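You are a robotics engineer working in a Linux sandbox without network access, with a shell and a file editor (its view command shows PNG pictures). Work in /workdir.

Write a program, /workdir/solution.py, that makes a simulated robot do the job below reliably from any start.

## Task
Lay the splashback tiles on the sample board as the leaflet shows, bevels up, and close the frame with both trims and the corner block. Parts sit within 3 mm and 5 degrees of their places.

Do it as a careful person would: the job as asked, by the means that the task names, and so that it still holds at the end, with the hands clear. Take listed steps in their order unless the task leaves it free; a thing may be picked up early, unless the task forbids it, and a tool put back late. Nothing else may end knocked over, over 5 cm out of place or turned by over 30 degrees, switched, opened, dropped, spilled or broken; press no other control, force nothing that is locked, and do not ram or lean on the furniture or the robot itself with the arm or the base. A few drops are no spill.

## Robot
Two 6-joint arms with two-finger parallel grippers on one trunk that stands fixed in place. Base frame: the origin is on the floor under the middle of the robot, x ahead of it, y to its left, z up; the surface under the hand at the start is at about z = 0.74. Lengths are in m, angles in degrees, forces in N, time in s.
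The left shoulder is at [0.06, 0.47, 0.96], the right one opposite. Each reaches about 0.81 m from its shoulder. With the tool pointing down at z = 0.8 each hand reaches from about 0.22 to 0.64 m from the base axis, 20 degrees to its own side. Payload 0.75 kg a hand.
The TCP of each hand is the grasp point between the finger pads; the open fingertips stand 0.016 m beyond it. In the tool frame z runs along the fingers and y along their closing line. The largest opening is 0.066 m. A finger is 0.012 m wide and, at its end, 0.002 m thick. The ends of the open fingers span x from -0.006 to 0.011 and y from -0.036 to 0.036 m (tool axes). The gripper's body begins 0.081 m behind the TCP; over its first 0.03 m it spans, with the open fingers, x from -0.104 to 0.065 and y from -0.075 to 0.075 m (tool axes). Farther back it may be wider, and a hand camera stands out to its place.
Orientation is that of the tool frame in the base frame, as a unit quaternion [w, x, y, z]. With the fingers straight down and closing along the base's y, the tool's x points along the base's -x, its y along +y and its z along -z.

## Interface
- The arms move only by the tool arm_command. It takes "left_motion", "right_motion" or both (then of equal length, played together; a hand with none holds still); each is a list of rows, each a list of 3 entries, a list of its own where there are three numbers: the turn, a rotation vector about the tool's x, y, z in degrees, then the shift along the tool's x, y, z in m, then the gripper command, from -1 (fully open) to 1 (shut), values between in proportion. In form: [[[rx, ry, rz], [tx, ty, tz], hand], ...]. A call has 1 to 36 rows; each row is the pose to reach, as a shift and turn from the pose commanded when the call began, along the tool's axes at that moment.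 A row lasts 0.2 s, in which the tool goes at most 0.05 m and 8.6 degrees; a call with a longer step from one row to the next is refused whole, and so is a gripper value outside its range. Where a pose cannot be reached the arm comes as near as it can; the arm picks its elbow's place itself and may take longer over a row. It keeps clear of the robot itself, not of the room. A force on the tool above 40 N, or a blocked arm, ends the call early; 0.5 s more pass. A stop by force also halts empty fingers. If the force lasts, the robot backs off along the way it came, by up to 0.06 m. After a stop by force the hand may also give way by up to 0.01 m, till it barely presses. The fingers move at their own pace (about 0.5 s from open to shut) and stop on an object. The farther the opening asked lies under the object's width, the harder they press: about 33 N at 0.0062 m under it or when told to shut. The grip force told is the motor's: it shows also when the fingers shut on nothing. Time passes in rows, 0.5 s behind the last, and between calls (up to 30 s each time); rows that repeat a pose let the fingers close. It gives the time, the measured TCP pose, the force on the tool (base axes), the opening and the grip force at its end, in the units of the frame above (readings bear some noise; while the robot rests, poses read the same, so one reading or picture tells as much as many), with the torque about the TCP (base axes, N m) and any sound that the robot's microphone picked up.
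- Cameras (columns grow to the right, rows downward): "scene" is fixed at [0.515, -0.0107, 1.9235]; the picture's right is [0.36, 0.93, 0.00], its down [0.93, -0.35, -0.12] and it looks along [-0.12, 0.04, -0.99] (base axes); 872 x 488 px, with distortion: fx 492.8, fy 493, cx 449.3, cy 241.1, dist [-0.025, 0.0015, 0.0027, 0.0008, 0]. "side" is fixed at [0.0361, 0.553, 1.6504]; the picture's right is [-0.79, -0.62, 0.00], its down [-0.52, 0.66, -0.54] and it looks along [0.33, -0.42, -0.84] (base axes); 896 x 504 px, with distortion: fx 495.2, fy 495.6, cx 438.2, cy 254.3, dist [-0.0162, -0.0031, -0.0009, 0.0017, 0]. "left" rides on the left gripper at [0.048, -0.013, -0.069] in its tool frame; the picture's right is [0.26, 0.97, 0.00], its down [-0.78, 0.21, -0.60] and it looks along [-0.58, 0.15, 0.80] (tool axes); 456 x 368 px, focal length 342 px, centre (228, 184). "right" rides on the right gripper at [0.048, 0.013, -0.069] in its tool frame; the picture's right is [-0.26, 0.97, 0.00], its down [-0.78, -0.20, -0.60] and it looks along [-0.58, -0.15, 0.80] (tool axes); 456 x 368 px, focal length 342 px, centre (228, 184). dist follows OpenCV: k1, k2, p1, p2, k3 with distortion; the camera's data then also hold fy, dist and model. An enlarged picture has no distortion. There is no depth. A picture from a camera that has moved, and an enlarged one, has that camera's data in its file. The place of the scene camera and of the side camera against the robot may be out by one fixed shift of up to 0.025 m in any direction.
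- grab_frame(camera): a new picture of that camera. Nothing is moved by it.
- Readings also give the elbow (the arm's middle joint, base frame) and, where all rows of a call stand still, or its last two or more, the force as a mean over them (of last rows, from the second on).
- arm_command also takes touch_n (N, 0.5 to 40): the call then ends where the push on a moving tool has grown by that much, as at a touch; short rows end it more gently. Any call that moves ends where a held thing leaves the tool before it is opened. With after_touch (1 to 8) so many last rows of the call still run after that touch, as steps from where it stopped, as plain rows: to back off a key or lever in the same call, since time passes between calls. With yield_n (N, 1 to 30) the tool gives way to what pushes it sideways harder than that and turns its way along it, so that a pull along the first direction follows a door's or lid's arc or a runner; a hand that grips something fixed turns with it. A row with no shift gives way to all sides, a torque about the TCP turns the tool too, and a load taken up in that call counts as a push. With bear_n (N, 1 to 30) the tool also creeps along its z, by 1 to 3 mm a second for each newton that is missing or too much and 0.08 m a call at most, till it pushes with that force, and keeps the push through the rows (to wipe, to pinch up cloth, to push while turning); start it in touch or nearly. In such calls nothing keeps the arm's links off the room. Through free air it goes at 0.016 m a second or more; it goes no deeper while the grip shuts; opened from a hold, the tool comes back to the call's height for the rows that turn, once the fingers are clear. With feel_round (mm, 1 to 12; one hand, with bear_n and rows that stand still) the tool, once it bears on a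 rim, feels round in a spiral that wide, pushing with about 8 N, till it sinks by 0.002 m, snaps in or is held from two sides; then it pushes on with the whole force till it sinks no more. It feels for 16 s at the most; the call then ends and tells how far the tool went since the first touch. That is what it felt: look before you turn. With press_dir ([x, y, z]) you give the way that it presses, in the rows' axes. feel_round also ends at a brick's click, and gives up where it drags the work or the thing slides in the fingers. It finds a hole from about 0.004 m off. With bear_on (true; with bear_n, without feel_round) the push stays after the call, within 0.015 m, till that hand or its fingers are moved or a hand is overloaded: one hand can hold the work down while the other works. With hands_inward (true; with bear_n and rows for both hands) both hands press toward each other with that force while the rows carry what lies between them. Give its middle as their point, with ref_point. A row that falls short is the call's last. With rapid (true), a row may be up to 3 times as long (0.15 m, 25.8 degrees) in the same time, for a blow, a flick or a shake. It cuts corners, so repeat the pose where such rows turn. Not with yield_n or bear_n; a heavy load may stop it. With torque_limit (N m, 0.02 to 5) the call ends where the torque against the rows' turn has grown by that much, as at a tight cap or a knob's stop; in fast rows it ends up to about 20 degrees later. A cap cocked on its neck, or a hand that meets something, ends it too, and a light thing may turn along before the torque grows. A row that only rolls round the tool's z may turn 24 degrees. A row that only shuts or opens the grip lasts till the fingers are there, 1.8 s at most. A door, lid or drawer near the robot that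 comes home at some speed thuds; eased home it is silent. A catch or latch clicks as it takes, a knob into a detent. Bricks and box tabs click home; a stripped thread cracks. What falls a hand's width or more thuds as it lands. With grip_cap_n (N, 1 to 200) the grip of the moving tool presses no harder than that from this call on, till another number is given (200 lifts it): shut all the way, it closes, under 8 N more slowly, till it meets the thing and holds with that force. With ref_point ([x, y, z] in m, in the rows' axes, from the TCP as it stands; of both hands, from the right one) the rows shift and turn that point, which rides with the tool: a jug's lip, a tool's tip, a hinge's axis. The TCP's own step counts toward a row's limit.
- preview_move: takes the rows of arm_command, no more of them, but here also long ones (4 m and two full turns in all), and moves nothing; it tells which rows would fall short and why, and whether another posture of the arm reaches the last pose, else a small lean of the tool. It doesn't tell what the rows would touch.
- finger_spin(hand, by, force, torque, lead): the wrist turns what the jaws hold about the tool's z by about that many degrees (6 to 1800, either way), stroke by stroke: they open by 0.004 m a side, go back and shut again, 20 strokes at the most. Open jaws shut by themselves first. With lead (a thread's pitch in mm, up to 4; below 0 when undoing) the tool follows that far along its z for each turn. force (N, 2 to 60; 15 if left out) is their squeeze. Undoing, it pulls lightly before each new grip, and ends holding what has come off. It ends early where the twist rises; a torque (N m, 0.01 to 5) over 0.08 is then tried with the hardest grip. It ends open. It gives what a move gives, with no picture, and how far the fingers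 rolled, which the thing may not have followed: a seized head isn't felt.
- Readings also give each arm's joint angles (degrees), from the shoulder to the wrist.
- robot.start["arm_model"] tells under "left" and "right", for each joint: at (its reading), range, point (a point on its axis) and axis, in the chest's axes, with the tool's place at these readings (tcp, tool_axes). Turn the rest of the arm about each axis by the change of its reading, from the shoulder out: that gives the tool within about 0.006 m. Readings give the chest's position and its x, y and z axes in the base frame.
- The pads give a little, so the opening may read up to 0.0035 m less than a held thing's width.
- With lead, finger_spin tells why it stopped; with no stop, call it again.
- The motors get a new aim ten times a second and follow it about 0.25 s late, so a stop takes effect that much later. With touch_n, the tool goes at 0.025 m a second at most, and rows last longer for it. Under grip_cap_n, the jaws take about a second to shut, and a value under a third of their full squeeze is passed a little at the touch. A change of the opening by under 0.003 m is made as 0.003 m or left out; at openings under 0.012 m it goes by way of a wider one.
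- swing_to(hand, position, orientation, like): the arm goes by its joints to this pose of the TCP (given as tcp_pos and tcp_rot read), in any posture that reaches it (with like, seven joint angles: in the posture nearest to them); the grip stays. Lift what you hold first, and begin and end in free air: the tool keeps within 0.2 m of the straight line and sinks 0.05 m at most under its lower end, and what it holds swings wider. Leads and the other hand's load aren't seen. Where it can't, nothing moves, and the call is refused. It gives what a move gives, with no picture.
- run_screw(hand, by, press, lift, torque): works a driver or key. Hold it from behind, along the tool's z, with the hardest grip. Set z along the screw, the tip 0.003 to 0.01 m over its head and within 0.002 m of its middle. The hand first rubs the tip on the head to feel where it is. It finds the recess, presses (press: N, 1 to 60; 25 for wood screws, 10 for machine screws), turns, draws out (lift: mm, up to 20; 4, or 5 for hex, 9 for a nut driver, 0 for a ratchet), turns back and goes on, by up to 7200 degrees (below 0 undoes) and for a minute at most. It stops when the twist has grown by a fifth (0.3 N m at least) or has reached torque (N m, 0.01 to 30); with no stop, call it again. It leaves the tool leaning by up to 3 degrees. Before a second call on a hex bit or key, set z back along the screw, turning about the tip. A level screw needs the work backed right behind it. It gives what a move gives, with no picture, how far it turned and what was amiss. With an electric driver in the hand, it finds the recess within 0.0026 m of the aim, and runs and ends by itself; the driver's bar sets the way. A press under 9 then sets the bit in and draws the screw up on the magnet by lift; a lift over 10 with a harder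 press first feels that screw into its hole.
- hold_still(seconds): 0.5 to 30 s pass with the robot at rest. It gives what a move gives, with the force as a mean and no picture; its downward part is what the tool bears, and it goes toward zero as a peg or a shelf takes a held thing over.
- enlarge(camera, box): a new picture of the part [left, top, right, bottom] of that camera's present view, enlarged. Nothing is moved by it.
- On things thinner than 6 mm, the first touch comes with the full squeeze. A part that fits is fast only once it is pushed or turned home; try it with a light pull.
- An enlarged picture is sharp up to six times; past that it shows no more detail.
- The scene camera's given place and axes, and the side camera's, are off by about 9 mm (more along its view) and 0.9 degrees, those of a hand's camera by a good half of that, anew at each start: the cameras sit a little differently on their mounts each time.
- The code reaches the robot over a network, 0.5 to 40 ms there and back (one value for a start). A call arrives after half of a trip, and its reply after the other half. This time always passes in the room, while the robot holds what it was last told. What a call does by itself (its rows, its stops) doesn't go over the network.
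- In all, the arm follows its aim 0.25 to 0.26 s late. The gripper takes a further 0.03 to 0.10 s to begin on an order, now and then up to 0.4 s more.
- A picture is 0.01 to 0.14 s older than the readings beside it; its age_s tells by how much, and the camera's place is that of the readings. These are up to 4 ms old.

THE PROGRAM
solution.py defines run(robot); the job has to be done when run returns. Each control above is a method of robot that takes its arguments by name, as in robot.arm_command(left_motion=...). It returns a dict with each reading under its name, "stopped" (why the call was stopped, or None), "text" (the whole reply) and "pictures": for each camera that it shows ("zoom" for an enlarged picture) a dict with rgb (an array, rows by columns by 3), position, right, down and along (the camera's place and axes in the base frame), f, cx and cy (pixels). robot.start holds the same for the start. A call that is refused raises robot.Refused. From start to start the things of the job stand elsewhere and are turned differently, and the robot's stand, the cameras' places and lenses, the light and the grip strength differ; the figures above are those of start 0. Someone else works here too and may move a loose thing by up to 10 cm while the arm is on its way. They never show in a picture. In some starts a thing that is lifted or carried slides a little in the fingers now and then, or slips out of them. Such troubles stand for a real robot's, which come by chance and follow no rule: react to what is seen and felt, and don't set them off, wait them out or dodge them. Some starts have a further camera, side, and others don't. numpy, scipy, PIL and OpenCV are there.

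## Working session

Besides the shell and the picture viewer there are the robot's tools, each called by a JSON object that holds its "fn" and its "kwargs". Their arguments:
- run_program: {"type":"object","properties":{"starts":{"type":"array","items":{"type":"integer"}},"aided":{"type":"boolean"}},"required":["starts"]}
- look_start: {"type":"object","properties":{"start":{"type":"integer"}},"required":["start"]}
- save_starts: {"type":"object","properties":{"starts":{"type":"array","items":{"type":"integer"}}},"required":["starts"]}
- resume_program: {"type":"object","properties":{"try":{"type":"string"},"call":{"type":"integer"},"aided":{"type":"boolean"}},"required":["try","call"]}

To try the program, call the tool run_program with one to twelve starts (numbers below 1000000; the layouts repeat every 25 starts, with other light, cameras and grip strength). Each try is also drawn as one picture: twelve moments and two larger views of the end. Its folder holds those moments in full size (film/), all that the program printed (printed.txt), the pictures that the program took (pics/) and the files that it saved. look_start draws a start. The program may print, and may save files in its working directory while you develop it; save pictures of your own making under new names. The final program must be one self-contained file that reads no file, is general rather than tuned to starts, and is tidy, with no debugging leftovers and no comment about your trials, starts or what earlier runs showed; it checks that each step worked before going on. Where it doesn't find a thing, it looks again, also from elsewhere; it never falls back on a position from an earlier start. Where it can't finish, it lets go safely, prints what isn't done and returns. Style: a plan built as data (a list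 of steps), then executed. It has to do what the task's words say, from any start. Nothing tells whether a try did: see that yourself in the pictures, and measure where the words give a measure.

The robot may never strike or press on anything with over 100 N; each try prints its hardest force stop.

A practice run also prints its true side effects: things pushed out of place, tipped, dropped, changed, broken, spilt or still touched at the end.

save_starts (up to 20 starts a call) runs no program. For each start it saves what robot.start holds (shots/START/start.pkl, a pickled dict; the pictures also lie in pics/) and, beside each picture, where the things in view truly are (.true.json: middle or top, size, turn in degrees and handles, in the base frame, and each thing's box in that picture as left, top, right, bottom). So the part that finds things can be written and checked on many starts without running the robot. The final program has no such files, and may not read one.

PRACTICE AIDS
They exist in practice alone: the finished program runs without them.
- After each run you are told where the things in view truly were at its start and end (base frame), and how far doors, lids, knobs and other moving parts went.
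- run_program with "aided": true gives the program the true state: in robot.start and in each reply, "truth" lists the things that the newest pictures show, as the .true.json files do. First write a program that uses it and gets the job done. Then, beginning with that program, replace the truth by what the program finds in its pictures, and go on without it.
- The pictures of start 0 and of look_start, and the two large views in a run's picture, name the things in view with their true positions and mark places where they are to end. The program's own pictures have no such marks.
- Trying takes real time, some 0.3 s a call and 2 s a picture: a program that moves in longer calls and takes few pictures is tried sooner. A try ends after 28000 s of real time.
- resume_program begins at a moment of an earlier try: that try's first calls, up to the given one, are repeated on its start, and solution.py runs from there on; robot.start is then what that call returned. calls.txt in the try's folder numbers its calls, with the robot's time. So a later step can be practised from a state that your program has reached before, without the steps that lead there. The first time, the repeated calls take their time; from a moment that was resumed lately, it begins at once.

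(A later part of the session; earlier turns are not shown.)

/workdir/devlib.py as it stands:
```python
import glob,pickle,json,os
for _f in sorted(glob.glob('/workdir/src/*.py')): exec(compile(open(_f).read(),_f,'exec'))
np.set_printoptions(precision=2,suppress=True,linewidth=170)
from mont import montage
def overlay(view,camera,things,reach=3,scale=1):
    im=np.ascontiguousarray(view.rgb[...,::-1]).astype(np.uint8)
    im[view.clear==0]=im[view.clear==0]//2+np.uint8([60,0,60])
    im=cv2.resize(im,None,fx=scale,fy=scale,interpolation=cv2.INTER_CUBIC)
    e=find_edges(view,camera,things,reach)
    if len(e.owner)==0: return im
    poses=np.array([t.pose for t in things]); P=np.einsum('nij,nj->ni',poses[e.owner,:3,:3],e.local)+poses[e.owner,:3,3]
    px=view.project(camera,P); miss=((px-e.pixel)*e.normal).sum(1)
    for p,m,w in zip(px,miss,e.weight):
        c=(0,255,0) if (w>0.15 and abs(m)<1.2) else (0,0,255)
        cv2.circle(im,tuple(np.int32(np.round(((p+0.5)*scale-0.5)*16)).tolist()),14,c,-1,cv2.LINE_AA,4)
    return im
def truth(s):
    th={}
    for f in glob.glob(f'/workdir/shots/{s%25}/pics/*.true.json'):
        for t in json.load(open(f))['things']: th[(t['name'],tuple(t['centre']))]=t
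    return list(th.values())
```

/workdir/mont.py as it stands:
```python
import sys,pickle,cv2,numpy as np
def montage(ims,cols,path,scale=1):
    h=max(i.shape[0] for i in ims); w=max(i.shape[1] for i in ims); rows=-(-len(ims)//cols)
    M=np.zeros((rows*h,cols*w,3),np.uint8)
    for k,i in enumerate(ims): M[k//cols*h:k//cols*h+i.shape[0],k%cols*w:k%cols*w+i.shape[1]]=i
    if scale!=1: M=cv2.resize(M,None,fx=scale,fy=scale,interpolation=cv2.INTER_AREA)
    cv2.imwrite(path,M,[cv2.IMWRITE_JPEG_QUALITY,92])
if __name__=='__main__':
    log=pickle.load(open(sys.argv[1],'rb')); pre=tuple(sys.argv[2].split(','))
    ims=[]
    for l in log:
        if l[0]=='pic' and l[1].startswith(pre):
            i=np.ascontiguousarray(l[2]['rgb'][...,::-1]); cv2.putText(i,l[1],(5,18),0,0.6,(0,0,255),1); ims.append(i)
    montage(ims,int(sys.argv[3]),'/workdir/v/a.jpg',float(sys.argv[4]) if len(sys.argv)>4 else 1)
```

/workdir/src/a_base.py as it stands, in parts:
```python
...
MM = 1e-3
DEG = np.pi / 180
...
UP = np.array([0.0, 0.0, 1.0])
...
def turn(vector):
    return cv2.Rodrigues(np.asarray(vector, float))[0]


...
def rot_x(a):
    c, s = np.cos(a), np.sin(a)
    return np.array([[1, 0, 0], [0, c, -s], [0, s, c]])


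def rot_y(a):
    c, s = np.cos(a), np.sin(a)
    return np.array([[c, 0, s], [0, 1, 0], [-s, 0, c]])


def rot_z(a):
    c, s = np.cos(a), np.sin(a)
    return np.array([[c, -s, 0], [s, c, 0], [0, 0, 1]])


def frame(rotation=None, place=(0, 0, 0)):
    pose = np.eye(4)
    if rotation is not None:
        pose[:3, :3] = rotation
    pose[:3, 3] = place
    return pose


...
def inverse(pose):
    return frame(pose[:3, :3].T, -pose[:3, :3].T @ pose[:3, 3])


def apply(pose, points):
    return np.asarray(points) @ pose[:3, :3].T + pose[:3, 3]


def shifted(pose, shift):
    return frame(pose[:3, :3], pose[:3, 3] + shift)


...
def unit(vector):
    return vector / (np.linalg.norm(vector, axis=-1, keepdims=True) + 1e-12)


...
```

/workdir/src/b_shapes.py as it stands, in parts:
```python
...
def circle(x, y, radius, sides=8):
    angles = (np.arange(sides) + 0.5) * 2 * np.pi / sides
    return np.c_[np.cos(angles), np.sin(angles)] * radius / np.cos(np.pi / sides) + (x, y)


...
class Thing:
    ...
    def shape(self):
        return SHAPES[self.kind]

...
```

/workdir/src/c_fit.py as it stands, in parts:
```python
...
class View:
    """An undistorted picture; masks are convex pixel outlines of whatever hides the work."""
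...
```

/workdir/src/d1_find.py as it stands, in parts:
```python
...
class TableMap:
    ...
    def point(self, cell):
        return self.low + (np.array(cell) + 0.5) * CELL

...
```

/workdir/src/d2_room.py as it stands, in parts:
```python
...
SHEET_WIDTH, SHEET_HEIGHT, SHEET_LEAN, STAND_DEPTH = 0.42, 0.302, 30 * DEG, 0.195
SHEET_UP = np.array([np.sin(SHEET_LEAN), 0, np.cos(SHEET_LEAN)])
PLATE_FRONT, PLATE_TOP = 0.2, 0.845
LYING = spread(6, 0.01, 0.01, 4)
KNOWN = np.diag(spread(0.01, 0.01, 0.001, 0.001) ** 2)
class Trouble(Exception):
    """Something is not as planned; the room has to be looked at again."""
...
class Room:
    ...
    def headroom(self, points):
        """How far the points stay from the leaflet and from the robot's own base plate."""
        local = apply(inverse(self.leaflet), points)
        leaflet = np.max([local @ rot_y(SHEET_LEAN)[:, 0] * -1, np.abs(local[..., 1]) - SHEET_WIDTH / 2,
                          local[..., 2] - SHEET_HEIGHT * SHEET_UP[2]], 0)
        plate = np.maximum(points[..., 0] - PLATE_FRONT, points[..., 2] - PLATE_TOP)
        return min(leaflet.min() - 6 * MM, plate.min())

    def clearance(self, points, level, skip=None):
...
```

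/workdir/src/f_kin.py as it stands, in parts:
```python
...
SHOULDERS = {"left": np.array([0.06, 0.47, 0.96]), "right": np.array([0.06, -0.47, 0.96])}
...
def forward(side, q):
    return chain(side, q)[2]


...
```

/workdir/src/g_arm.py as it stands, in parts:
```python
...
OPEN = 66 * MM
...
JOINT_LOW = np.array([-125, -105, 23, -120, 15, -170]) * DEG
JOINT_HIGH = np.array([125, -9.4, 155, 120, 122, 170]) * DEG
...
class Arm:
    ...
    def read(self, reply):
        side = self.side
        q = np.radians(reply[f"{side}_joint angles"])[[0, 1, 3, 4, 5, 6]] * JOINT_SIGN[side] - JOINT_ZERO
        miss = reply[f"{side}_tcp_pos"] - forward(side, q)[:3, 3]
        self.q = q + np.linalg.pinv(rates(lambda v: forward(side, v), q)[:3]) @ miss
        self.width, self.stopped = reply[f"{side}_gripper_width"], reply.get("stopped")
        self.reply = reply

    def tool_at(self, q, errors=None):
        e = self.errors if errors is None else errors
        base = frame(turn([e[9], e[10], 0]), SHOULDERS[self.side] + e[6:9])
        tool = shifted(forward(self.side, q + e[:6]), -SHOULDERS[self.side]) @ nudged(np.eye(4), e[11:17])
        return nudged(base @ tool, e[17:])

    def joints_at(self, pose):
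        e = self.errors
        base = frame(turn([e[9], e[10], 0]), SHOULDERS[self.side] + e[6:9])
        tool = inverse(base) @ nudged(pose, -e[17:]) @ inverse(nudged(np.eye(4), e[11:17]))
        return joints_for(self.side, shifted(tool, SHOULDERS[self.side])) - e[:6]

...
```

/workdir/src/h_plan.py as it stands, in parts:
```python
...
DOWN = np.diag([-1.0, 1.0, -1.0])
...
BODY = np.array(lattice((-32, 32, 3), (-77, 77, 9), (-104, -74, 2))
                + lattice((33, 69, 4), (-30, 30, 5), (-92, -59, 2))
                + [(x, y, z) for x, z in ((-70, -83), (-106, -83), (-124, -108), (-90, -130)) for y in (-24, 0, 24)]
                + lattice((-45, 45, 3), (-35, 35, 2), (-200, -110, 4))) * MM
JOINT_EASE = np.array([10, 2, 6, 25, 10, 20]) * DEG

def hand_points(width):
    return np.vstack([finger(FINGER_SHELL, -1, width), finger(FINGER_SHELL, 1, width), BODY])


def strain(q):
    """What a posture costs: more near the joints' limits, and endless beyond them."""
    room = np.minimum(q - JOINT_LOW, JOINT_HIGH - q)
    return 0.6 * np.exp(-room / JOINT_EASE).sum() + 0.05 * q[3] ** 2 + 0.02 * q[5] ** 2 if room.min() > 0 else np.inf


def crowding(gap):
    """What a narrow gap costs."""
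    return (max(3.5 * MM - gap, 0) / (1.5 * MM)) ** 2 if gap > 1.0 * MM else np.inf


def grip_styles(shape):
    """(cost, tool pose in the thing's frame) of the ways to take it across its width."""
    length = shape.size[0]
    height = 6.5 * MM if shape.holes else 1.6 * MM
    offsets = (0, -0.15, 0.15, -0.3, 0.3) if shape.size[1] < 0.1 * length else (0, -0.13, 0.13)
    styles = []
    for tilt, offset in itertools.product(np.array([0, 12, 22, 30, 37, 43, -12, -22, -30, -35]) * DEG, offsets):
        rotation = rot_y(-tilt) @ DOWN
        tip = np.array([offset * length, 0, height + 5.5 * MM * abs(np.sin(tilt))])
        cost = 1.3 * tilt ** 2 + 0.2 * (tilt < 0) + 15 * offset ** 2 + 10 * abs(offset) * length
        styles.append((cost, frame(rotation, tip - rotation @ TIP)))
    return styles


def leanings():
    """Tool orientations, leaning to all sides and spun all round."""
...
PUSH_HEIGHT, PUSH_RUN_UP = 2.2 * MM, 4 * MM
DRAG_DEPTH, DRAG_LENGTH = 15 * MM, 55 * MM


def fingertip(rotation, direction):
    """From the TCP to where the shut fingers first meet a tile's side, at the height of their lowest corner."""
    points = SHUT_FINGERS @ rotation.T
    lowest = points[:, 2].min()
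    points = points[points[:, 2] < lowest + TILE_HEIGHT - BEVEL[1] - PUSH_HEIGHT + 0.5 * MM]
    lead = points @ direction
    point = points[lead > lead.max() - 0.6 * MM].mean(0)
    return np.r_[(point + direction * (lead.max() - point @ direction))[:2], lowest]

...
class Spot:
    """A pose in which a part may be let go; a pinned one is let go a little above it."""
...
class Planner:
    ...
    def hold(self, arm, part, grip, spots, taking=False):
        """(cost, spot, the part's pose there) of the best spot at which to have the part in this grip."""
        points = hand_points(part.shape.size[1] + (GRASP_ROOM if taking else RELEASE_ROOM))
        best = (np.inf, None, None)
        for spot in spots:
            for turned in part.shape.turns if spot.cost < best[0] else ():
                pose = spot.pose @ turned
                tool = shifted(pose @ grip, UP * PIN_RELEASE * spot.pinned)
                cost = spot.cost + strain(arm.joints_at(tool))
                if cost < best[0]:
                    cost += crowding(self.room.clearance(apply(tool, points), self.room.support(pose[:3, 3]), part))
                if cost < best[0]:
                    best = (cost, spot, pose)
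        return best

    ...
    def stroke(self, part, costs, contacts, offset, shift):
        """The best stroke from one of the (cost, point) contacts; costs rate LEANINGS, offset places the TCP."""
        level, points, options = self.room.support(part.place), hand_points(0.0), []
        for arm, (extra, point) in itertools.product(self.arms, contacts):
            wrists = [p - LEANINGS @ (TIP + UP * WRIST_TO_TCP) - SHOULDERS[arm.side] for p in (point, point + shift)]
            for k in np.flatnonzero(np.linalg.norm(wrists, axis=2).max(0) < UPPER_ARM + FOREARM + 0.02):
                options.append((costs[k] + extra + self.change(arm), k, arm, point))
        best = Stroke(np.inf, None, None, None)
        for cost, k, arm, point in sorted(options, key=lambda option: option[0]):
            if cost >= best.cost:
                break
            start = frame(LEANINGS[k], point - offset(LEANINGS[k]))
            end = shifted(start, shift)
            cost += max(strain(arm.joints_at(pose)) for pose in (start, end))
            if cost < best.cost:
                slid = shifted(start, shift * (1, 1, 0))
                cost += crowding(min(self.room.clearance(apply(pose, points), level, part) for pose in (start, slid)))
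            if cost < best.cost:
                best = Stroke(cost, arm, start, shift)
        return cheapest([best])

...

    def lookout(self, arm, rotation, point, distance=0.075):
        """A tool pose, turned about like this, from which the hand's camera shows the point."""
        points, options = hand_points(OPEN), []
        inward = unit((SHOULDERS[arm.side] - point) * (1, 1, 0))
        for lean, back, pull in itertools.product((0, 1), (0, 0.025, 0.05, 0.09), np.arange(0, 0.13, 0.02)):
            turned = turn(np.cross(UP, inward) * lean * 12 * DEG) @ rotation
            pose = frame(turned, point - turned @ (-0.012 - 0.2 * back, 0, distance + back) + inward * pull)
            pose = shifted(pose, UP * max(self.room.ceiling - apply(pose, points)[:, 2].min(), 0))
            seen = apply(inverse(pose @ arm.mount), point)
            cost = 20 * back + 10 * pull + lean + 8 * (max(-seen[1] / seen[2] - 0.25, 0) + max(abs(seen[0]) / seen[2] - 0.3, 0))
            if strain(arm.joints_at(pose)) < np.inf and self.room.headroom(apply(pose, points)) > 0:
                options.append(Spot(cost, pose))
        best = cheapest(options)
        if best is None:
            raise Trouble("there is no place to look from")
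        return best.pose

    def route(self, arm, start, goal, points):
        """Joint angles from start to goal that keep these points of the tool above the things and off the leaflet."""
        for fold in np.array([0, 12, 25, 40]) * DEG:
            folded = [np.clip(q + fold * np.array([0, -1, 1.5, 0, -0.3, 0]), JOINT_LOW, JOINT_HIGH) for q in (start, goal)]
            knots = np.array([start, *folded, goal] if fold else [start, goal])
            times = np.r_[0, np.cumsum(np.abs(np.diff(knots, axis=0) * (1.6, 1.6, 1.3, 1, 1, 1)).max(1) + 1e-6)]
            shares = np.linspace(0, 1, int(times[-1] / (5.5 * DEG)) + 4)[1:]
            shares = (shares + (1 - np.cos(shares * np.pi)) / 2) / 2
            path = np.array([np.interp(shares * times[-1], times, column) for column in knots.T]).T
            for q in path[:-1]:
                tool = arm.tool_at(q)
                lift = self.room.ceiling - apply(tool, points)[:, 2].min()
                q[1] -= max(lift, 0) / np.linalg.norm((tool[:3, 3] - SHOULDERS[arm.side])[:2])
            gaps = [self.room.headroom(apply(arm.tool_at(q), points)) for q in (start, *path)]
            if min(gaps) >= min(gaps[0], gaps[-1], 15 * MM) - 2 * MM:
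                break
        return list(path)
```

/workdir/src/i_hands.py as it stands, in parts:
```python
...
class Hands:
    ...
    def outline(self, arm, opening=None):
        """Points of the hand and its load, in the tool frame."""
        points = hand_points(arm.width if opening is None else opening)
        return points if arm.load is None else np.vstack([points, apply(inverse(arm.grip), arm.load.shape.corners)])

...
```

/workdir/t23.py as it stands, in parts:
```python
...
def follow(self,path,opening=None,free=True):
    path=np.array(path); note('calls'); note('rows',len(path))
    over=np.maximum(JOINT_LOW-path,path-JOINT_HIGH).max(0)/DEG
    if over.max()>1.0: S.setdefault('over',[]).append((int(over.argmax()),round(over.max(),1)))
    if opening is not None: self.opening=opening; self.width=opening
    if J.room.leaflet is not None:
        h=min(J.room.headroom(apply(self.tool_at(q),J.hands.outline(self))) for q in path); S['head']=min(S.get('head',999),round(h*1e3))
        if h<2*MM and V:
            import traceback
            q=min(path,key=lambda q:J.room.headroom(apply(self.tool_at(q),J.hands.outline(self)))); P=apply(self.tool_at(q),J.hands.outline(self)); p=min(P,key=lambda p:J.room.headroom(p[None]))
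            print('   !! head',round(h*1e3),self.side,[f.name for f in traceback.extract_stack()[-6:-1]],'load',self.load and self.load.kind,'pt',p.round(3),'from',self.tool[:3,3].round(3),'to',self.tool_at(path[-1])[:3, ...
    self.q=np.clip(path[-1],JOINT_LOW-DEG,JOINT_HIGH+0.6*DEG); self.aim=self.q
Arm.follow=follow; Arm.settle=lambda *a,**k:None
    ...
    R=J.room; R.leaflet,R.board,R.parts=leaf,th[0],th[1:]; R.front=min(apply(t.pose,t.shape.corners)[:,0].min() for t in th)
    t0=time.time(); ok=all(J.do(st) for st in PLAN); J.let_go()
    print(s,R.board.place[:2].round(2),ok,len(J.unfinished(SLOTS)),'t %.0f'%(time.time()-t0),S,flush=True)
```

{"fn": "run_program", "kwargs": {"starts": [20]}}

```text
start 20: the program ran to its end; ended at 0 s after 8 calls; force stops 0; side effects: none; picture: runs/012_start20/film.png
truly, at the start (base frame, m): black tile middle [0.287, 0.579, 0.745], turned -48.0 degrees; black tile middle [0.383, 0.446, 0.745], turned -103.0 degrees; black tile middle [0.296, -0.031, 0.745], turned -35.0 degrees; grey half tile middle [0.475, -0.354, 0.745], turned 20.0 degrees; grey tile middle [0.272, 0.454, 0.745], turned -86.0 degrees; grey tile middle [0.446, 0.615, 0.745], turned 22.0 degrees; grey half tile middle [0.405, -0.059, 0.745], turned -83.0 degrees; black tile middle [0.564, 0.511, 0.745], turned -87.0 degrees; green tile middle [0.304, -0.232, 0.745], turned 101.0 degrees; black tile middle [0.699, 0.657, 0.745], turned -161.0 degrees; grey half tile middle [0.383, -0.177, 0.745], turned -105.0 degrees; grey tile middle [0.658, 0.5, 0.745], turned 101.0 degrees; grey tile middle [0.485, 0.449, 0.745], turned -96.0 degrees; grey half tile middle [0.493, -0.035, 0.745], turned 69.0 degrees; short oak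 trim middle [0.578, -0.171, 0.747], turned -84.0 degrees; long oak trim middle [0.265, 0.235, 0.747], turned -90.0 degrees
truly, at the end (base frame, m): black tile middle [0.287, 0.579, 0.745], turned -48.0 degrees; black tile middle [0.383, 0.446, 0.745], turned -103.0 degrees; black tile middle [0.296, -0.031, 0.745], turned -35.0 degrees; grey half tile middle [0.475, -0.354, 0.745], turned 20.0 degrees; grey tile middle [0.272, 0.454, 0.745], turned -86.0 degrees; grey tile middle [0.446, 0.615, 0.745], turned 22.0 degrees; grey half tile middle [0.405, -0.059, 0.745], turned -83.0 degrees; black tile middle [0.564, 0.511, 0.745], turned -87.0 degrees; green tile middle [0.304, -0.232, 0.745], turned 101.0 degrees; black tile middle [0.699, 0.657, 0.745], turned -161.0 degrees; grey half tile middle [0.383, -0.177, 0.745], turned -105.0 degrees; grey tile middle [0.658, 0.5, 0.745], turned 101.0 degrees; grey tile middle [0.485, 0.449, 0.745], turned -96.0 degrees; grey half tile middle [0.493, -0.035, 0.745], turned 69.0 degrees; short oak trim middle [0.578, -0.171, 0.747], turned -84.0 degrees; long oak trim middle [0.265, 0.235, 0.747], turned -90.0 degrees
cam in 0 0.1 left hand would fall short: row 27, 28, 29, 30, 31, 32, 33, 34, 35 (row 27: the arm would meet the robot's body; short by 0.007 m and 0.0 degrees; no clear posture reaches the last pose from here; it does with the tool turned by [0.0, 30.0, 0.0] degrees about the base axes)
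  model: first bad x [np.float64(0.265)]
cam out 180 0.1 left hand would fall short: row 32, 33, 34, 35 (row 32: the arm would meet the robot's body; short by 0.006 m and 0.0 degrees; no clear posture reaches the last pose from here; it does with the tool turned by [0.0, 15.0, 0.0] degrees about the base axes)
  model: first bad x [np.float64(0.305)]
side -90 0.1 left hand would fall short: row 24, 25, 26, 27, 28, 29, 30, 31, 32, 33, 34, 35 (row 24: the arm would meet the robot's body; short by 0.003 m and 0.0 degrees; no clear posture reaches the last pose from here)
  model: first bad x [np.float64(0.275)]
side -90 0.28 left hand would fall short: row 24, 25, 26, 27, 28, 29, 30, 31, 32, 33, 34, 35 (row 24: the arm would meet the robot's body; short by 0.003 m and 0.0 degrees; no clear posture reaches the last pose from here)
  model: first bad x [np.float64(0.275)]
side 90 0.28 left hand would fall short: row 24, 25, 26, 27, 28, 29, 30, 31, 32, 33, 34, 35 (row 24: the arm would meet the robot's body; short by 0.003 m and 0.0 degrees; no clear posture reaches the last pose from here)
  model: first bad x [np.float64(0.275)]
diag -45 0.0 left hand would fall short: row 1, 2, 3, 4, 5, 6, 7, 8, 9, 10, 11, 12, 13, 14, 15, 16, 17, 18, 19, 20, 21, 22, 23, 24, 25, 26, 27, 28, 29, 30, 31, 32, 33, 34, 35 (row 1: the arm would meet the other arm; short by 0.074 m and 9.0 degrees; no clear posture reaches the last pose from here)
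  model: first bad x [np.float64(0.275)]
side -90 -0.05 left hand would fall short: row 1, 2, 3, 4, 5, 6, 7, 8, 9, 10, 11, 12, 13, 14, 15, 16, 17, 18, 19, 20, 21, 22, 23, 24, 25, 26, 27, 28, 29, 30, 31, 32, 33, 34, 35 (row 1: the arm would meet the other arm; short by 0.144 m and 30.0 degrees; no clear posture reaches the last pose from here)
  model: first bad x [np.float64(0.275)]
cam in 0 0.47 left hand would fall short: row 27, 28, 29, 30, 31, 32, 33, 34, 35 (row 27: the arm would meet the robot's body; short by 0.008 m and 0.0 degrees; no clear posture reaches the last pose from here; it does with the tool turned by [0.0, 30.0, 0.0] degrees about the base axes)
  model: first bad x [np.float64(0.265)]
```

```bash
cd /workdir && python3 - <<'E'
from devlib import *
st=pickle.load(open('shots/0/start.pkl','rb'))
for name in ('scene','side'):
    p=st['pictures'][name]; print(name,{k:v for k,v in p.items() if k!='rgb'})
im=st['pictures']['scene']['rgb']; im2=st['pictures']['side']['rgb']
a=cv2.resize(im[0:300,60:680,::-1],None,fx=2,fy=2,interpolation=cv2.INTER_CUBIC)
a=np.clip((a/255.)**0.6*255,0,255).astype(np.uint8)
p=st['pictures']['scene']; v=View(p)
K=np.array([[p['f'],0,p['cx']],[0,p.get('fy',p['f']),p['cy']],[0,0,1]])
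def proj(P):
    l=apply(inverse(v.given),P); return cv2.projectPoints(l,np.zeros(3),np.zeros(3),K,np.array(p['dist']))[0].reshape(-1,2)
for x,c in ((0.16,(0,0,255)),(0.18,(0,255,0)),(0.2,(255,0,0))):
    for u in proj(np.array([(x,y,0.833) for y in np.arange(-0.6,0.61,0.03)])): cv2.circle(a,tuple(np.int32((u-(60,0))*2).tolist()),2,c,-1)
cv2.imwrite('v/a.jpg',a)
E
```

```text
scene {'position': array([ 0.52, -0.01,  1.92]), 'right': array([0.36, 0.93, 0.  ]), 'down': array([ 0.93, -0.35, -0.12]), 'along': array([-0.12,  0.04, -0.99]), 'f': 492.8, 'cx': 449.3, 'cy': 241.1, 'fy': 493.0, 'dist': array([-0.03,  0.  ,  0.  ,  0.  ,  0.  ]), 'model': 'radial', 'age_s': 0.088}
side {'position': array([0.04, 0.55, 1.65]), 'right': array([-0.79, -0.62,  0.  ]), 'down': array([-0.52,  0.66, -0.54]), 'along': array([ 0.33, -0.42, -0.84]), 'f': 495.2, 'cx': 438.2, 'cy': 254.3, 'fy': 495.6, 'dist': array([-0.02, -0.  , -0.  ,  0.  ,  0.  ]), 'model': 'radial', 'age_s': 0.074}
```

View /workdir/v/a.jpg

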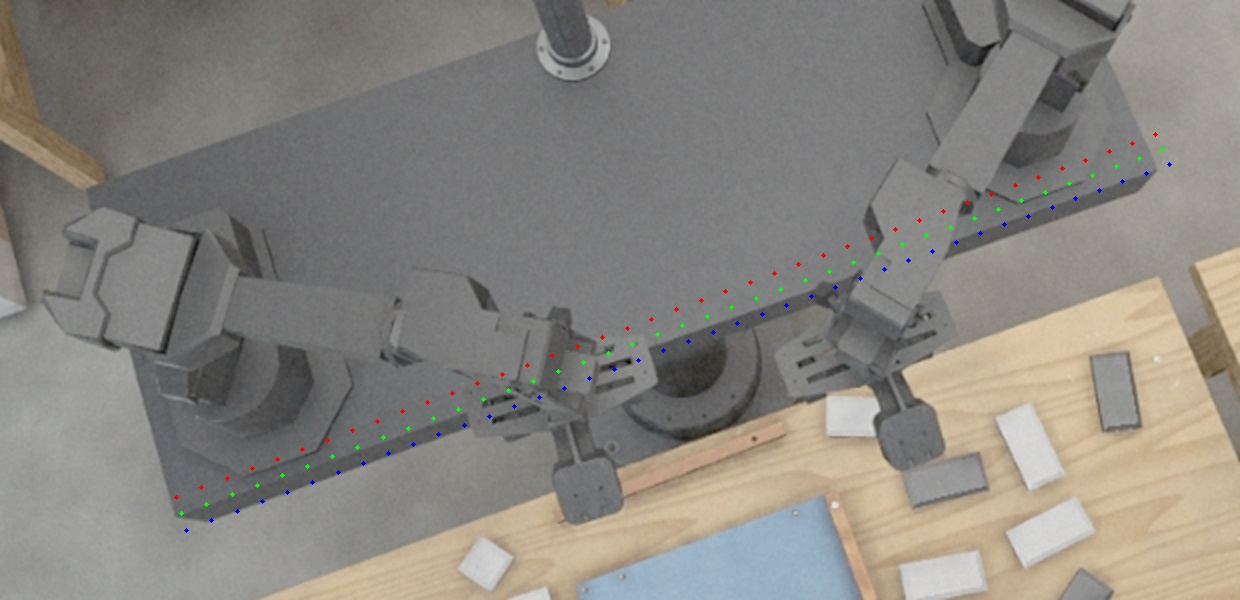

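```bash
cd /workdir && python3 - <<'E'
import re
def sub(f,a,b,n=1):
    s=open(f).read(); assert s.count(a)>=1,(f,a); open(f,'w').write(s.replace(a,b) if n==0 else s.replace(a,b,n))
R='src/d2_room.py'; P='src/h_plan.py'; H='src/i_hands.py'
sub(R,"PLATE_FRONT, PLATE_TOP = 0.2, 0.845\n","")
sub(R,'''        """How far the points stay from the leaflet and from the robot's own base plate."""
        local = apply(inverse(self.leaflet), points)
        leaflet = np.max([local @ rot_y(SHEET_LEAN)[:, 0] * -1, np.abs(local[..., 1]) - SHEET_WIDTH / 2,
                          local[..., 2] - SHEET_HEIGHT * SHEET_UP[2]], 0)
        plate = np.maximum(points[..., 0] - PLATE_FRONT, points[..., 2] - PLATE_TOP)
        return min(leaflet.min() - 6 * MM, plate.min())
''','''        """How far the points stay from the leaflet."""
        local = apply(inverse(self.leaflet), points)
        return np.max([-local @ rot_y(SHEET_LEAN)[:, 0], np.abs(local[:, 1]) - SHEET_WIDTH / 2,
                       local[:, 2] - SHEET_HEIGHT * SHEET_UP[2]], 0).min() - 6 * MM
''')
sub(P,'''def strain(q):
    """What a posture costs: more near the joints' limits, and endless beyond them."""
    room = np.minimum(q - JOINT_LOW, JOINT_HIGH - q)
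    return 0.6 * np.exp(-room / JOINT_EASE).sum() + 0.05 * q[3] ** 2 + 0.02 * q[5] ** 2 if room.min() > 0 else np.inf


def crowding(gap):
    """What a narrow gap costs."""
    return (max(3.5 * MM - gap, 0) / (1.5 * MM)) ** 2 if gap > 1.0 * MM else np.inf
''','''def crowding(gap):
    """What a narrow gap costs."""
    return (max(3.5 * MM - gap, 0) / (1.5 * MM)) ** 2 if gap > 1.0 * MM else np.inf


def plate_gap(arm, q, points):
    """How far these points of the tool stay from the plate on which the arms stand."""
    points = apply(forward(arm.side, q), points)
    return np.maximum(points[:, 0] - PLATE_FRONT, points[:, 2] - PLATE_TOP).min()


def strain(arm, pose):
    """What a pose costs the arm: more near its limits, and endless beyond them."""
    q = arm.joints_at(pose)
    room = np.minimum(q - JOINT_LOW, JOINT_HIGH - q)
    if room.min() <= 0:
        return np.inf
    return 0.6 * np.exp(-room / JOINT_EASE).sum() + 0.05 * q[3] ** 2 + 0.02 * q[5] ** 2 \\
        + crowding(plate_gap(arm, q, BODY) / 3 + MM)
''')
sub(P,"JOINT_EASE =","PLATE_FRONT, PLATE_TOP = 0.186, 0.845\nJOINT_EASE =")
sub(P,"strain(arm.joints_at(tool))","strain(arm, tool)")
sub(P,"strain(arm.joints_at(pose)) for pose","strain(arm, pose) for pose")
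sub(P,'''    styles = []
    for tilt, offset in itertools.product(np.array([0, 12, 22, 30, 37, 43, -12, -22, -30, -35]) * DEG, offsets):
        rotation = rot_y(-tilt) @ DOWN
        tip = np.array([offset * length, 0, height + 5.5 * MM * abs(np.sin(tilt))])
        cost = 1.3 * tilt ** 2 + 0.2 * (tilt < 0) + 15 * offset ** 2 + 10 * abs(offset) * length
''','''    tilts = np.array([0, 12, 22, 30, 37, 43, -12, -22, -30, -35]) * DEG
    rolls = np.array([0, -6, 6] if shape.holes else [0]) * DEG
    styles = []
    for tilt, roll, offset in itertools.product(tilts, rolls, offsets):
        rotation = rot_x(roll) @ rot_y(-tilt) @ DOWN
        tip = np.array([offset * length, 0, height + 5.5 * MM * abs(np.sin(tilt))])
        cost = 1.3 * tilt ** 2 + 0.2 * (tilt < 0) + 25 * abs(roll) + 15 * offset ** 2 + 10 * abs(offset) * length
''')
s=open(P).read(); i=s.index("    def lookout(")
s=s[:i]+'''    def lookout(self, arm, rotation, point, distance=0.075):
        """A tool pose, turned about like this, from which the hand's camera shows the point."""
        points, best = hand_points(OPEN), Spot(np.inf, None)
        inward = unit((SHOULDERS[arm.side] - point) * (1, 1, 0))
        for cost, spin, lean, back, pull in LOOKOUTS:
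            if cost >= best.cost:
                break
            turned = turn(np.cross(UP, inward) * lean) @ rot_z(spin) @ rotation
            pose = frame(turned, point - turned @ (-0.012 - 0.2 * back, 0, distance + back) + inward * pull)
            pose = shifted(pose, UP * max(self.room.ceiling - apply(pose, points)[:, 2].min(), 0))
            x, y, depth = apply(inverse(pose @ arm.mount), point)
            cost += 8 * (max(-y / depth - 0.25, 0) + max(abs(x) / depth - 0.3, 0))
            if cost < best.cost and strain(arm, pose) < 4 and self.room.headroom(apply(pose, points)) > 0:
                best = Spot(cost, pose)
        if best.pose is None:
            raise Trouble("there is no place to look from")
        return best.pose

    def route(self, arm, start, goal, points):
        """Joint angles from start to goal that keep these points of the tool clear of everything."""
        def gap(q):
            return min(self.room.headroom(apply(arm.tool_at(q), points)), plate_gap(arm, q, points))

        wanted, best = min(gap(start), gap(goal), 20 * MM) - 2 * MM, (-np.inf, None)
        for out, back in DETOURS:
            knots = np.array([start, *np.clip([start + out, goal + back], JOINT_LOW, JOINT_HIGH), goal])
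            times = np.r_[0, np.cumsum(np.abs(np.diff(knots, axis=0) * (1.6, 1.6, 1.3, 1, 1, 1)).max(1) + 1e-6)]
            shares = np.linspace(0, 1, int(times[-1] / (5.5 * DEG)) + 4)[1:]
            shares = (shares + (1 - np.cos(shares * np.pi)) / 2) / 2
            path = np.array([np.interp(shares * times[-1], times, column) for column in knots.T]).T
            for q in path[:-1]:
                tool = arm.tool_at(q)
                lift = self.room.ceiling - apply(tool, points)[:, 2].min()
                q[1] -= max(lift, 0) / np.linalg.norm((tool[:3, 3] - SHOULDERS[arm.side])[:2])
            best = max(best, (min(map(gap, path)), list(path)), key=lambda pair: pair[0])
            if best[0] >= wanted:
                break
        return best[1]
'''
s=s.replace('''DRAG_DEPTH, DRAG_LENGTH = 15 * MM, 55 * MM
''','''DRAG_DEPTH, DRAG_LENGTH = 15 * MM, 55 * MM
# (cost, spin, lean, distance back, distance inward) of the places to look from, the cheapest first.
LOOKOUTS = sorted((abs(spin) / 20 + abs(lean) / 12 + 20 * back + 10 * abs(pull), spin * DEG, lean * DEG, back, pull)
                  for spin in (0, -25, 25, -50, 50, -90, 90) for lean in (0, 12, -12, 24)
                  for back in (0, 0.025, 0.05, 0.09) for pull in np.arange(-0.06, 0.13, 0.02))
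# Pairs of joint steps by which a route may leave its start and come to its goal: raised, or drawn in.
DETOURS = sorted(itertools.product(np.array([(0, 0, 0, 0, 0, 0), (0, -10, 0, 0, 10, 0), (0, -22, 0, 0, 22, 0),
                                             (0, -12, 18, 0, -4, 0), (0, -25, 37, 0, -8, 0),
                                             (0, -40, 60, 0, -12, 0)]) * DEG, repeat=2),
                 key=lambda pair: np.abs(pair).sum())
''')
open(P,'w').write(s)
s=open('t23.py').read()
s=s.replace("h=min(J.room.headroom(apply(self.tool_at(q),J.hands.outline(self))) for q in path)","G=lambda q:min(J.room.headroom(apply(self.tool_at(q),J.hands.outline(self))),plate_gap(self,q,J.hands.outline(self))); h=min(G(q) for q in path)")
i=s.index("            q=min(path,key"); j=s.index("    self.q=np.clip")
s=s[:i]+"""            print('   !! head',round(h*1e3),self.side,[f.name for f in traceback.extract_stack()[-6:-1]],'load',self.load and self.load.kind,'from',self.tool[:3,3].round(3),'to',self.tool_at(path[-1])[:3,3].round(3),'ends',[round(1e3*G(q)) for q in (self.q,path[-1])])\n"""+s[j:]
s=s.replace("t0=time.time(); ok","t0=time.time(); ok")
open('t23.py','w').write(s)
E
cat > simall.sh <<'E'
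(timeout 570 python3 t23.py $1 0 1 2 3 4 5 6 7 8 9 10 11 12 > v/sim_a.txt 2>&1 &) ; timeout 570 python3 t23.py $1 13 14 15 16 17 18 19 20 21 22 23 24 > v/sim_b.txt 2>&1; while pgrep -f t23.py >/dev/null; do sleep 2; done
E
bash simall.sh v;  cat v/sim_a.txt v/sim_b.txt | grep -E '^[0-9T]|!!' | sed "s/'//g" | cut -c1-230
```

```text
0 [0.61 0.1 ] True 0 t 18 {calls: 371, surveys: 7, rows: 2554, head: 8, looks: 94, carry: 17, maxcost: 3.6, push: 18, pushcost: 1.3, relay: 2}
1 [0.61 0.1 ] True 0 t 20 {calls: 399, surveys: 9, rows: 2741, head: 20, looks: 98, carry: 17, maxcost: 4.3, push: 20, pushcost: 1.3, relay: 2, drag: 2}
2 [ 0.61 -0.  ] True 0 t 21 {calls: 400, surveys: 8, rows: 2720, head: 7, looks: 102, carry: 17, maxcost: 2.7, push: 16, pushcost: 1.4, relay: 5, drag: 1}
3 [0.66 0.1 ] True 0 t 39 {calls: 446, surveys: 9, rows: 3191, head: 32, looks: 109, carry: 17, maxcost: 4.6, push: 22, pushcost: 2.3, relay: 5, drag: 2}
4 [ 0.61 -0.  ] True 0 t 21 {calls: 394, surveys: 7, rows: 2706, head: 12, looks: 100, carry: 17, maxcost: 4.9, push: 18, pushcost: 1.3, relay: 4}
5 [0.56 0.1 ] True 0 t 17 {calls: 353, surveys: 7, rows: 2426, head: 7, looks: 90, carry: 17, maxcost: 4.0, push: 17, pushcost: 1.5, relay: 1}
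6 [0.66 0.15] True 0 t 27 {calls: 462, surveys: 12, rows: 3249, head: 36, looks: 109, carry: 17, maxcost: 5.8, push: 25, pushcost: 1.5, relay: 3, drag: 5}
7 [0.66 0.2 ] True 0 t 17 {calls: 384, surveys: 7, rows: 2636, head: 23, looks: 95, carry: 17, maxcost: 4.3, push: 22, pushcost: 1.3, relay: 1}
8 [0.61 0.1 ] True 0 t 28 {calls: 403, surveys: 9, rows: 2795, head: 14, looks: 99, carry: 17, maxcost: 4.4, push: 21, pushcost: 1.4, relay: 2, drag: 2}
9 [0.66 0.15] True 0 t 35 {calls: 417, surveys: 7, rows: 2815, head: 21, looks: 103, carry: 17, maxcost: 4.8, push: 24, pushcost: 1.8, relay: 3}
10 [0.66 0.15] True 0 t 31 {calls: 466, surveys: 13, rows: 3295, head: 25, looks: 109, carry: 17, maxcost: 4.8, push: 24, pushcost: 2.0, relay: 3, drag: 6}
11 [0.61 0.1 ] True 0 t 30 {calls: 370, surveys: 7, rows: 2560, head: 5, looks: 94, carry: 17, maxcost: 3.5, push: 18, pushcost: 1.4, relay: 2}
   !! head -19 right [<genexpr>, do, prepare, calibrate, travel] load None from [ 0.23 -0.31  0.86] to [ 0.17 -0.25  0.84] ends [26, -19]
   !! head -17 right [<genexpr>, do, prepare, calibrate, travel] load None from [ 0.17 -0.25  0.84] to [ 0.31 -0.05  0.85] ends [-19, 53]
   !! head -3 right [lay, candidates, survey, park, travel] load None from [ 0.22 -0.38  0.81] to [ 0.08 -0.2   1.02] ends [-4, 159]
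   !! head -1 right [lay, candidates, survey, park, travel] load None from [ 0.22 -0.4   0.81] to [ 0.08 -0.2   1.02] ends [-3, 159]
   !! head -2 right [lay, candidates, survey, park, travel] load None from [ 0.22 -0.4   0.81] to [ 0.08 -0.2   1.02] ends [-4, 159]
Trouble: the green tile in row 3, place 2 does not go home.
Trouble: the green tile in row 3, place 2 does not go home.
Trouble: the green tile in row 3, place 2 does not go home.
Trouble: the green tile in row 3, place 2 does not go home.
Trouble: the green tile in row 3, place 2 does not go home.
Trouble: the green tile in row 3, place 2 does not go home.
12 [0.51 0.2 ] False 9 t 142 {calls: 1142, surveys: 122, rows: 11267, head: -19, looks: 164, carry: 8, maxcost: 4.3, push: 10, pushcost: 0.8, drag: 120}
13 [0.57 0.25] True 0 t 19 {calls: 349, surveys: 7, rows: 2373, head: 7, looks: 91, carry: 17, maxcost: 3.1, push: 15, pushcost: 1.4, relay: 2}
14 [0.57 0.2 ] True 0 t 17 {calls: 342, surveys: 7, rows: 2354, head: 9, looks: 88, carry: 17, maxcost: 3.1, push: 15, pushcost: 1.8, relay: 1}
15 [0.62 0.1 ] True 0 t 23 {calls: 404, surveys: 9, rows: 2785, head: 23, looks: 99, carry: 17, maxcost: 4.3, push: 21, pushcost: 1.6, relay: 2, drag: 2}
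16 [0.62 0.  ] True 0 t 29 {calls: 425, surveys: 11, rows: 2966, head: 15, looks: 105, carry: 17, maxcost: 3.1, push: 16, pushcost: 1.6, relay: 5, drag: 4}
17 [0.57 0.1 ] True 0 t 18 {calls: 360, surveys: 7, rows: 2472, head: 5, looks: 91, carry: 17, maxcost: 3.8, push: 18, pushcost: 1.6, relay: 1}
18 [0.57 0.15] True 0 t 30 {calls: 351, surveys: 7, rows: 2402, head: 4, looks: 90, carry: 17, maxcost: 3.7, push: 17, pushcost: 1.5, relay: 1}
19 [0.62 0.1 ] True 0 t 28 {calls: 404, surveys: 9, rows: 2813, head: 5, looks: 99, carry: 17, maxcost: 4.3, push: 21, pushcost: 1.5, relay: 2, drag: 2}
20 [0.57 0.35] True 0 t 21 {calls: 354, surveys: 7, rows: 2541, head: 7, looks: 91, carry: 17, maxcost: 3.9, push: 15, pushcost: 1.9, relay: 2}
21 [0.66 0.15] True 0 t 38 {calls: 442, surveys: 10, rows: 3142, head: 21, looks: 106, carry: 17, maxcost: 4.8, push: 24, pushcost: 1.3, relay: 3, drag: 3}
22 [0.61 0.1 ] True 0 t 20 {calls: 398, surveys: 9, rows: 2707, head: 25, looks: 98, carry: 17, maxcost: 4.7, push: 20, pushcost: 1.5, relay: 2, drag: 2}
   !! head -2 left [<genexpr>, do, prepare, calibrate, travel] load None from [0.3  0.2  0.86] to [0.22 0.45 0.84] ends [52, -2]
23 [0.57 0.1 ] True 0 t 18 {calls: 347, surveys: 7, rows: 2407, head: -2, looks: 89, carry: 17, maxcost: 3.7, push: 16, pushcost: 1.5, relay: 1}
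24 [0.57 0.1 ] True 0 t 18 {calls: 362, surveys: 8, rows: 2487, head: 18, looks: 91, carry: 17, maxcost: 3.5, push: 17, pushcost: 1.1, relay: 1, drag: 1}
```

```bash
cd /workdir && grep -n -m8 'drag green' v/sim_a.txt; python3 - <<'E'
from devlib import *
for t in truth(12): print(t['name'],t['centre'],t.get('yaw',t.get('turn')))
st=pickle.load(open('shots/12/start.pkl','rb')); cv2.imwrite('v/a.jpg',cv2.resize(st['pictures']['scene']['rgb'][...,::-1],None,fx=1.4,fy=1.4,interpolation=cv2.INTER_CUBIC))
E
```

```text
450:  drag green tile [ 0.58 -0.2 ] [-0.06  0.01 -0.01] 15
451:  drag green tile [ 0.54 -0.2 ] [-0.06  0.   -0.01] 15
452:  drag green tile [ 0.5  -0.22] [-0.05 -0.03 -0.01] 0
533:  drag green tile [ 0.22 -0.38] [-0.02 -0.05 -0.01] 33
535:  drag green tile [ 0.22 -0.42] [ 0.   -0.06 -0.01] 33
536:  drag green tile [ 0.23 -0.46] [ 0.02 -0.05 -0.01] 25
537:  drag green tile [ 0.23 -0.42] [-0.    0.06 -0.01] 25
538:  drag green tile [ 0.22 -0.46] [-0.01 -0.05 -0.01] 33
black tile [0.238, 0.506, 0.745] -61.0
black tile [0.353, 0.312, 0.745] -96.0
black tile [0.248, -0.191, 0.745] -131.0
grey half tile [0.346, -0.26, 0.745] 167.0
grey tile [0.238, 0.356, 0.745] 159.0
grey tile [0.445, 0.446, 0.745] 65.0
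grey half tile [0.439, -0.338, 0.745] -124.0
black tile [0.535, 0.34, 0.745] -174.0
green tile [0.234, -0.335, 0.745] 95.0
black tile [0.695, 0.365, 0.745] 102.0
grey half tile [0.5, -0.461, 0.745] -10.0
grey tile [0.355, 0.469, 0.745] -85.0
grey tile [0.436, 0.281, 0.745] -89.0
grey half tile [0.43, -0.204, 0.745] 156.0
short oak trim [0.614, -0.299, 0.747] 69.0
long oak trim [0.225, 0.146, 0.747] -98.0
```

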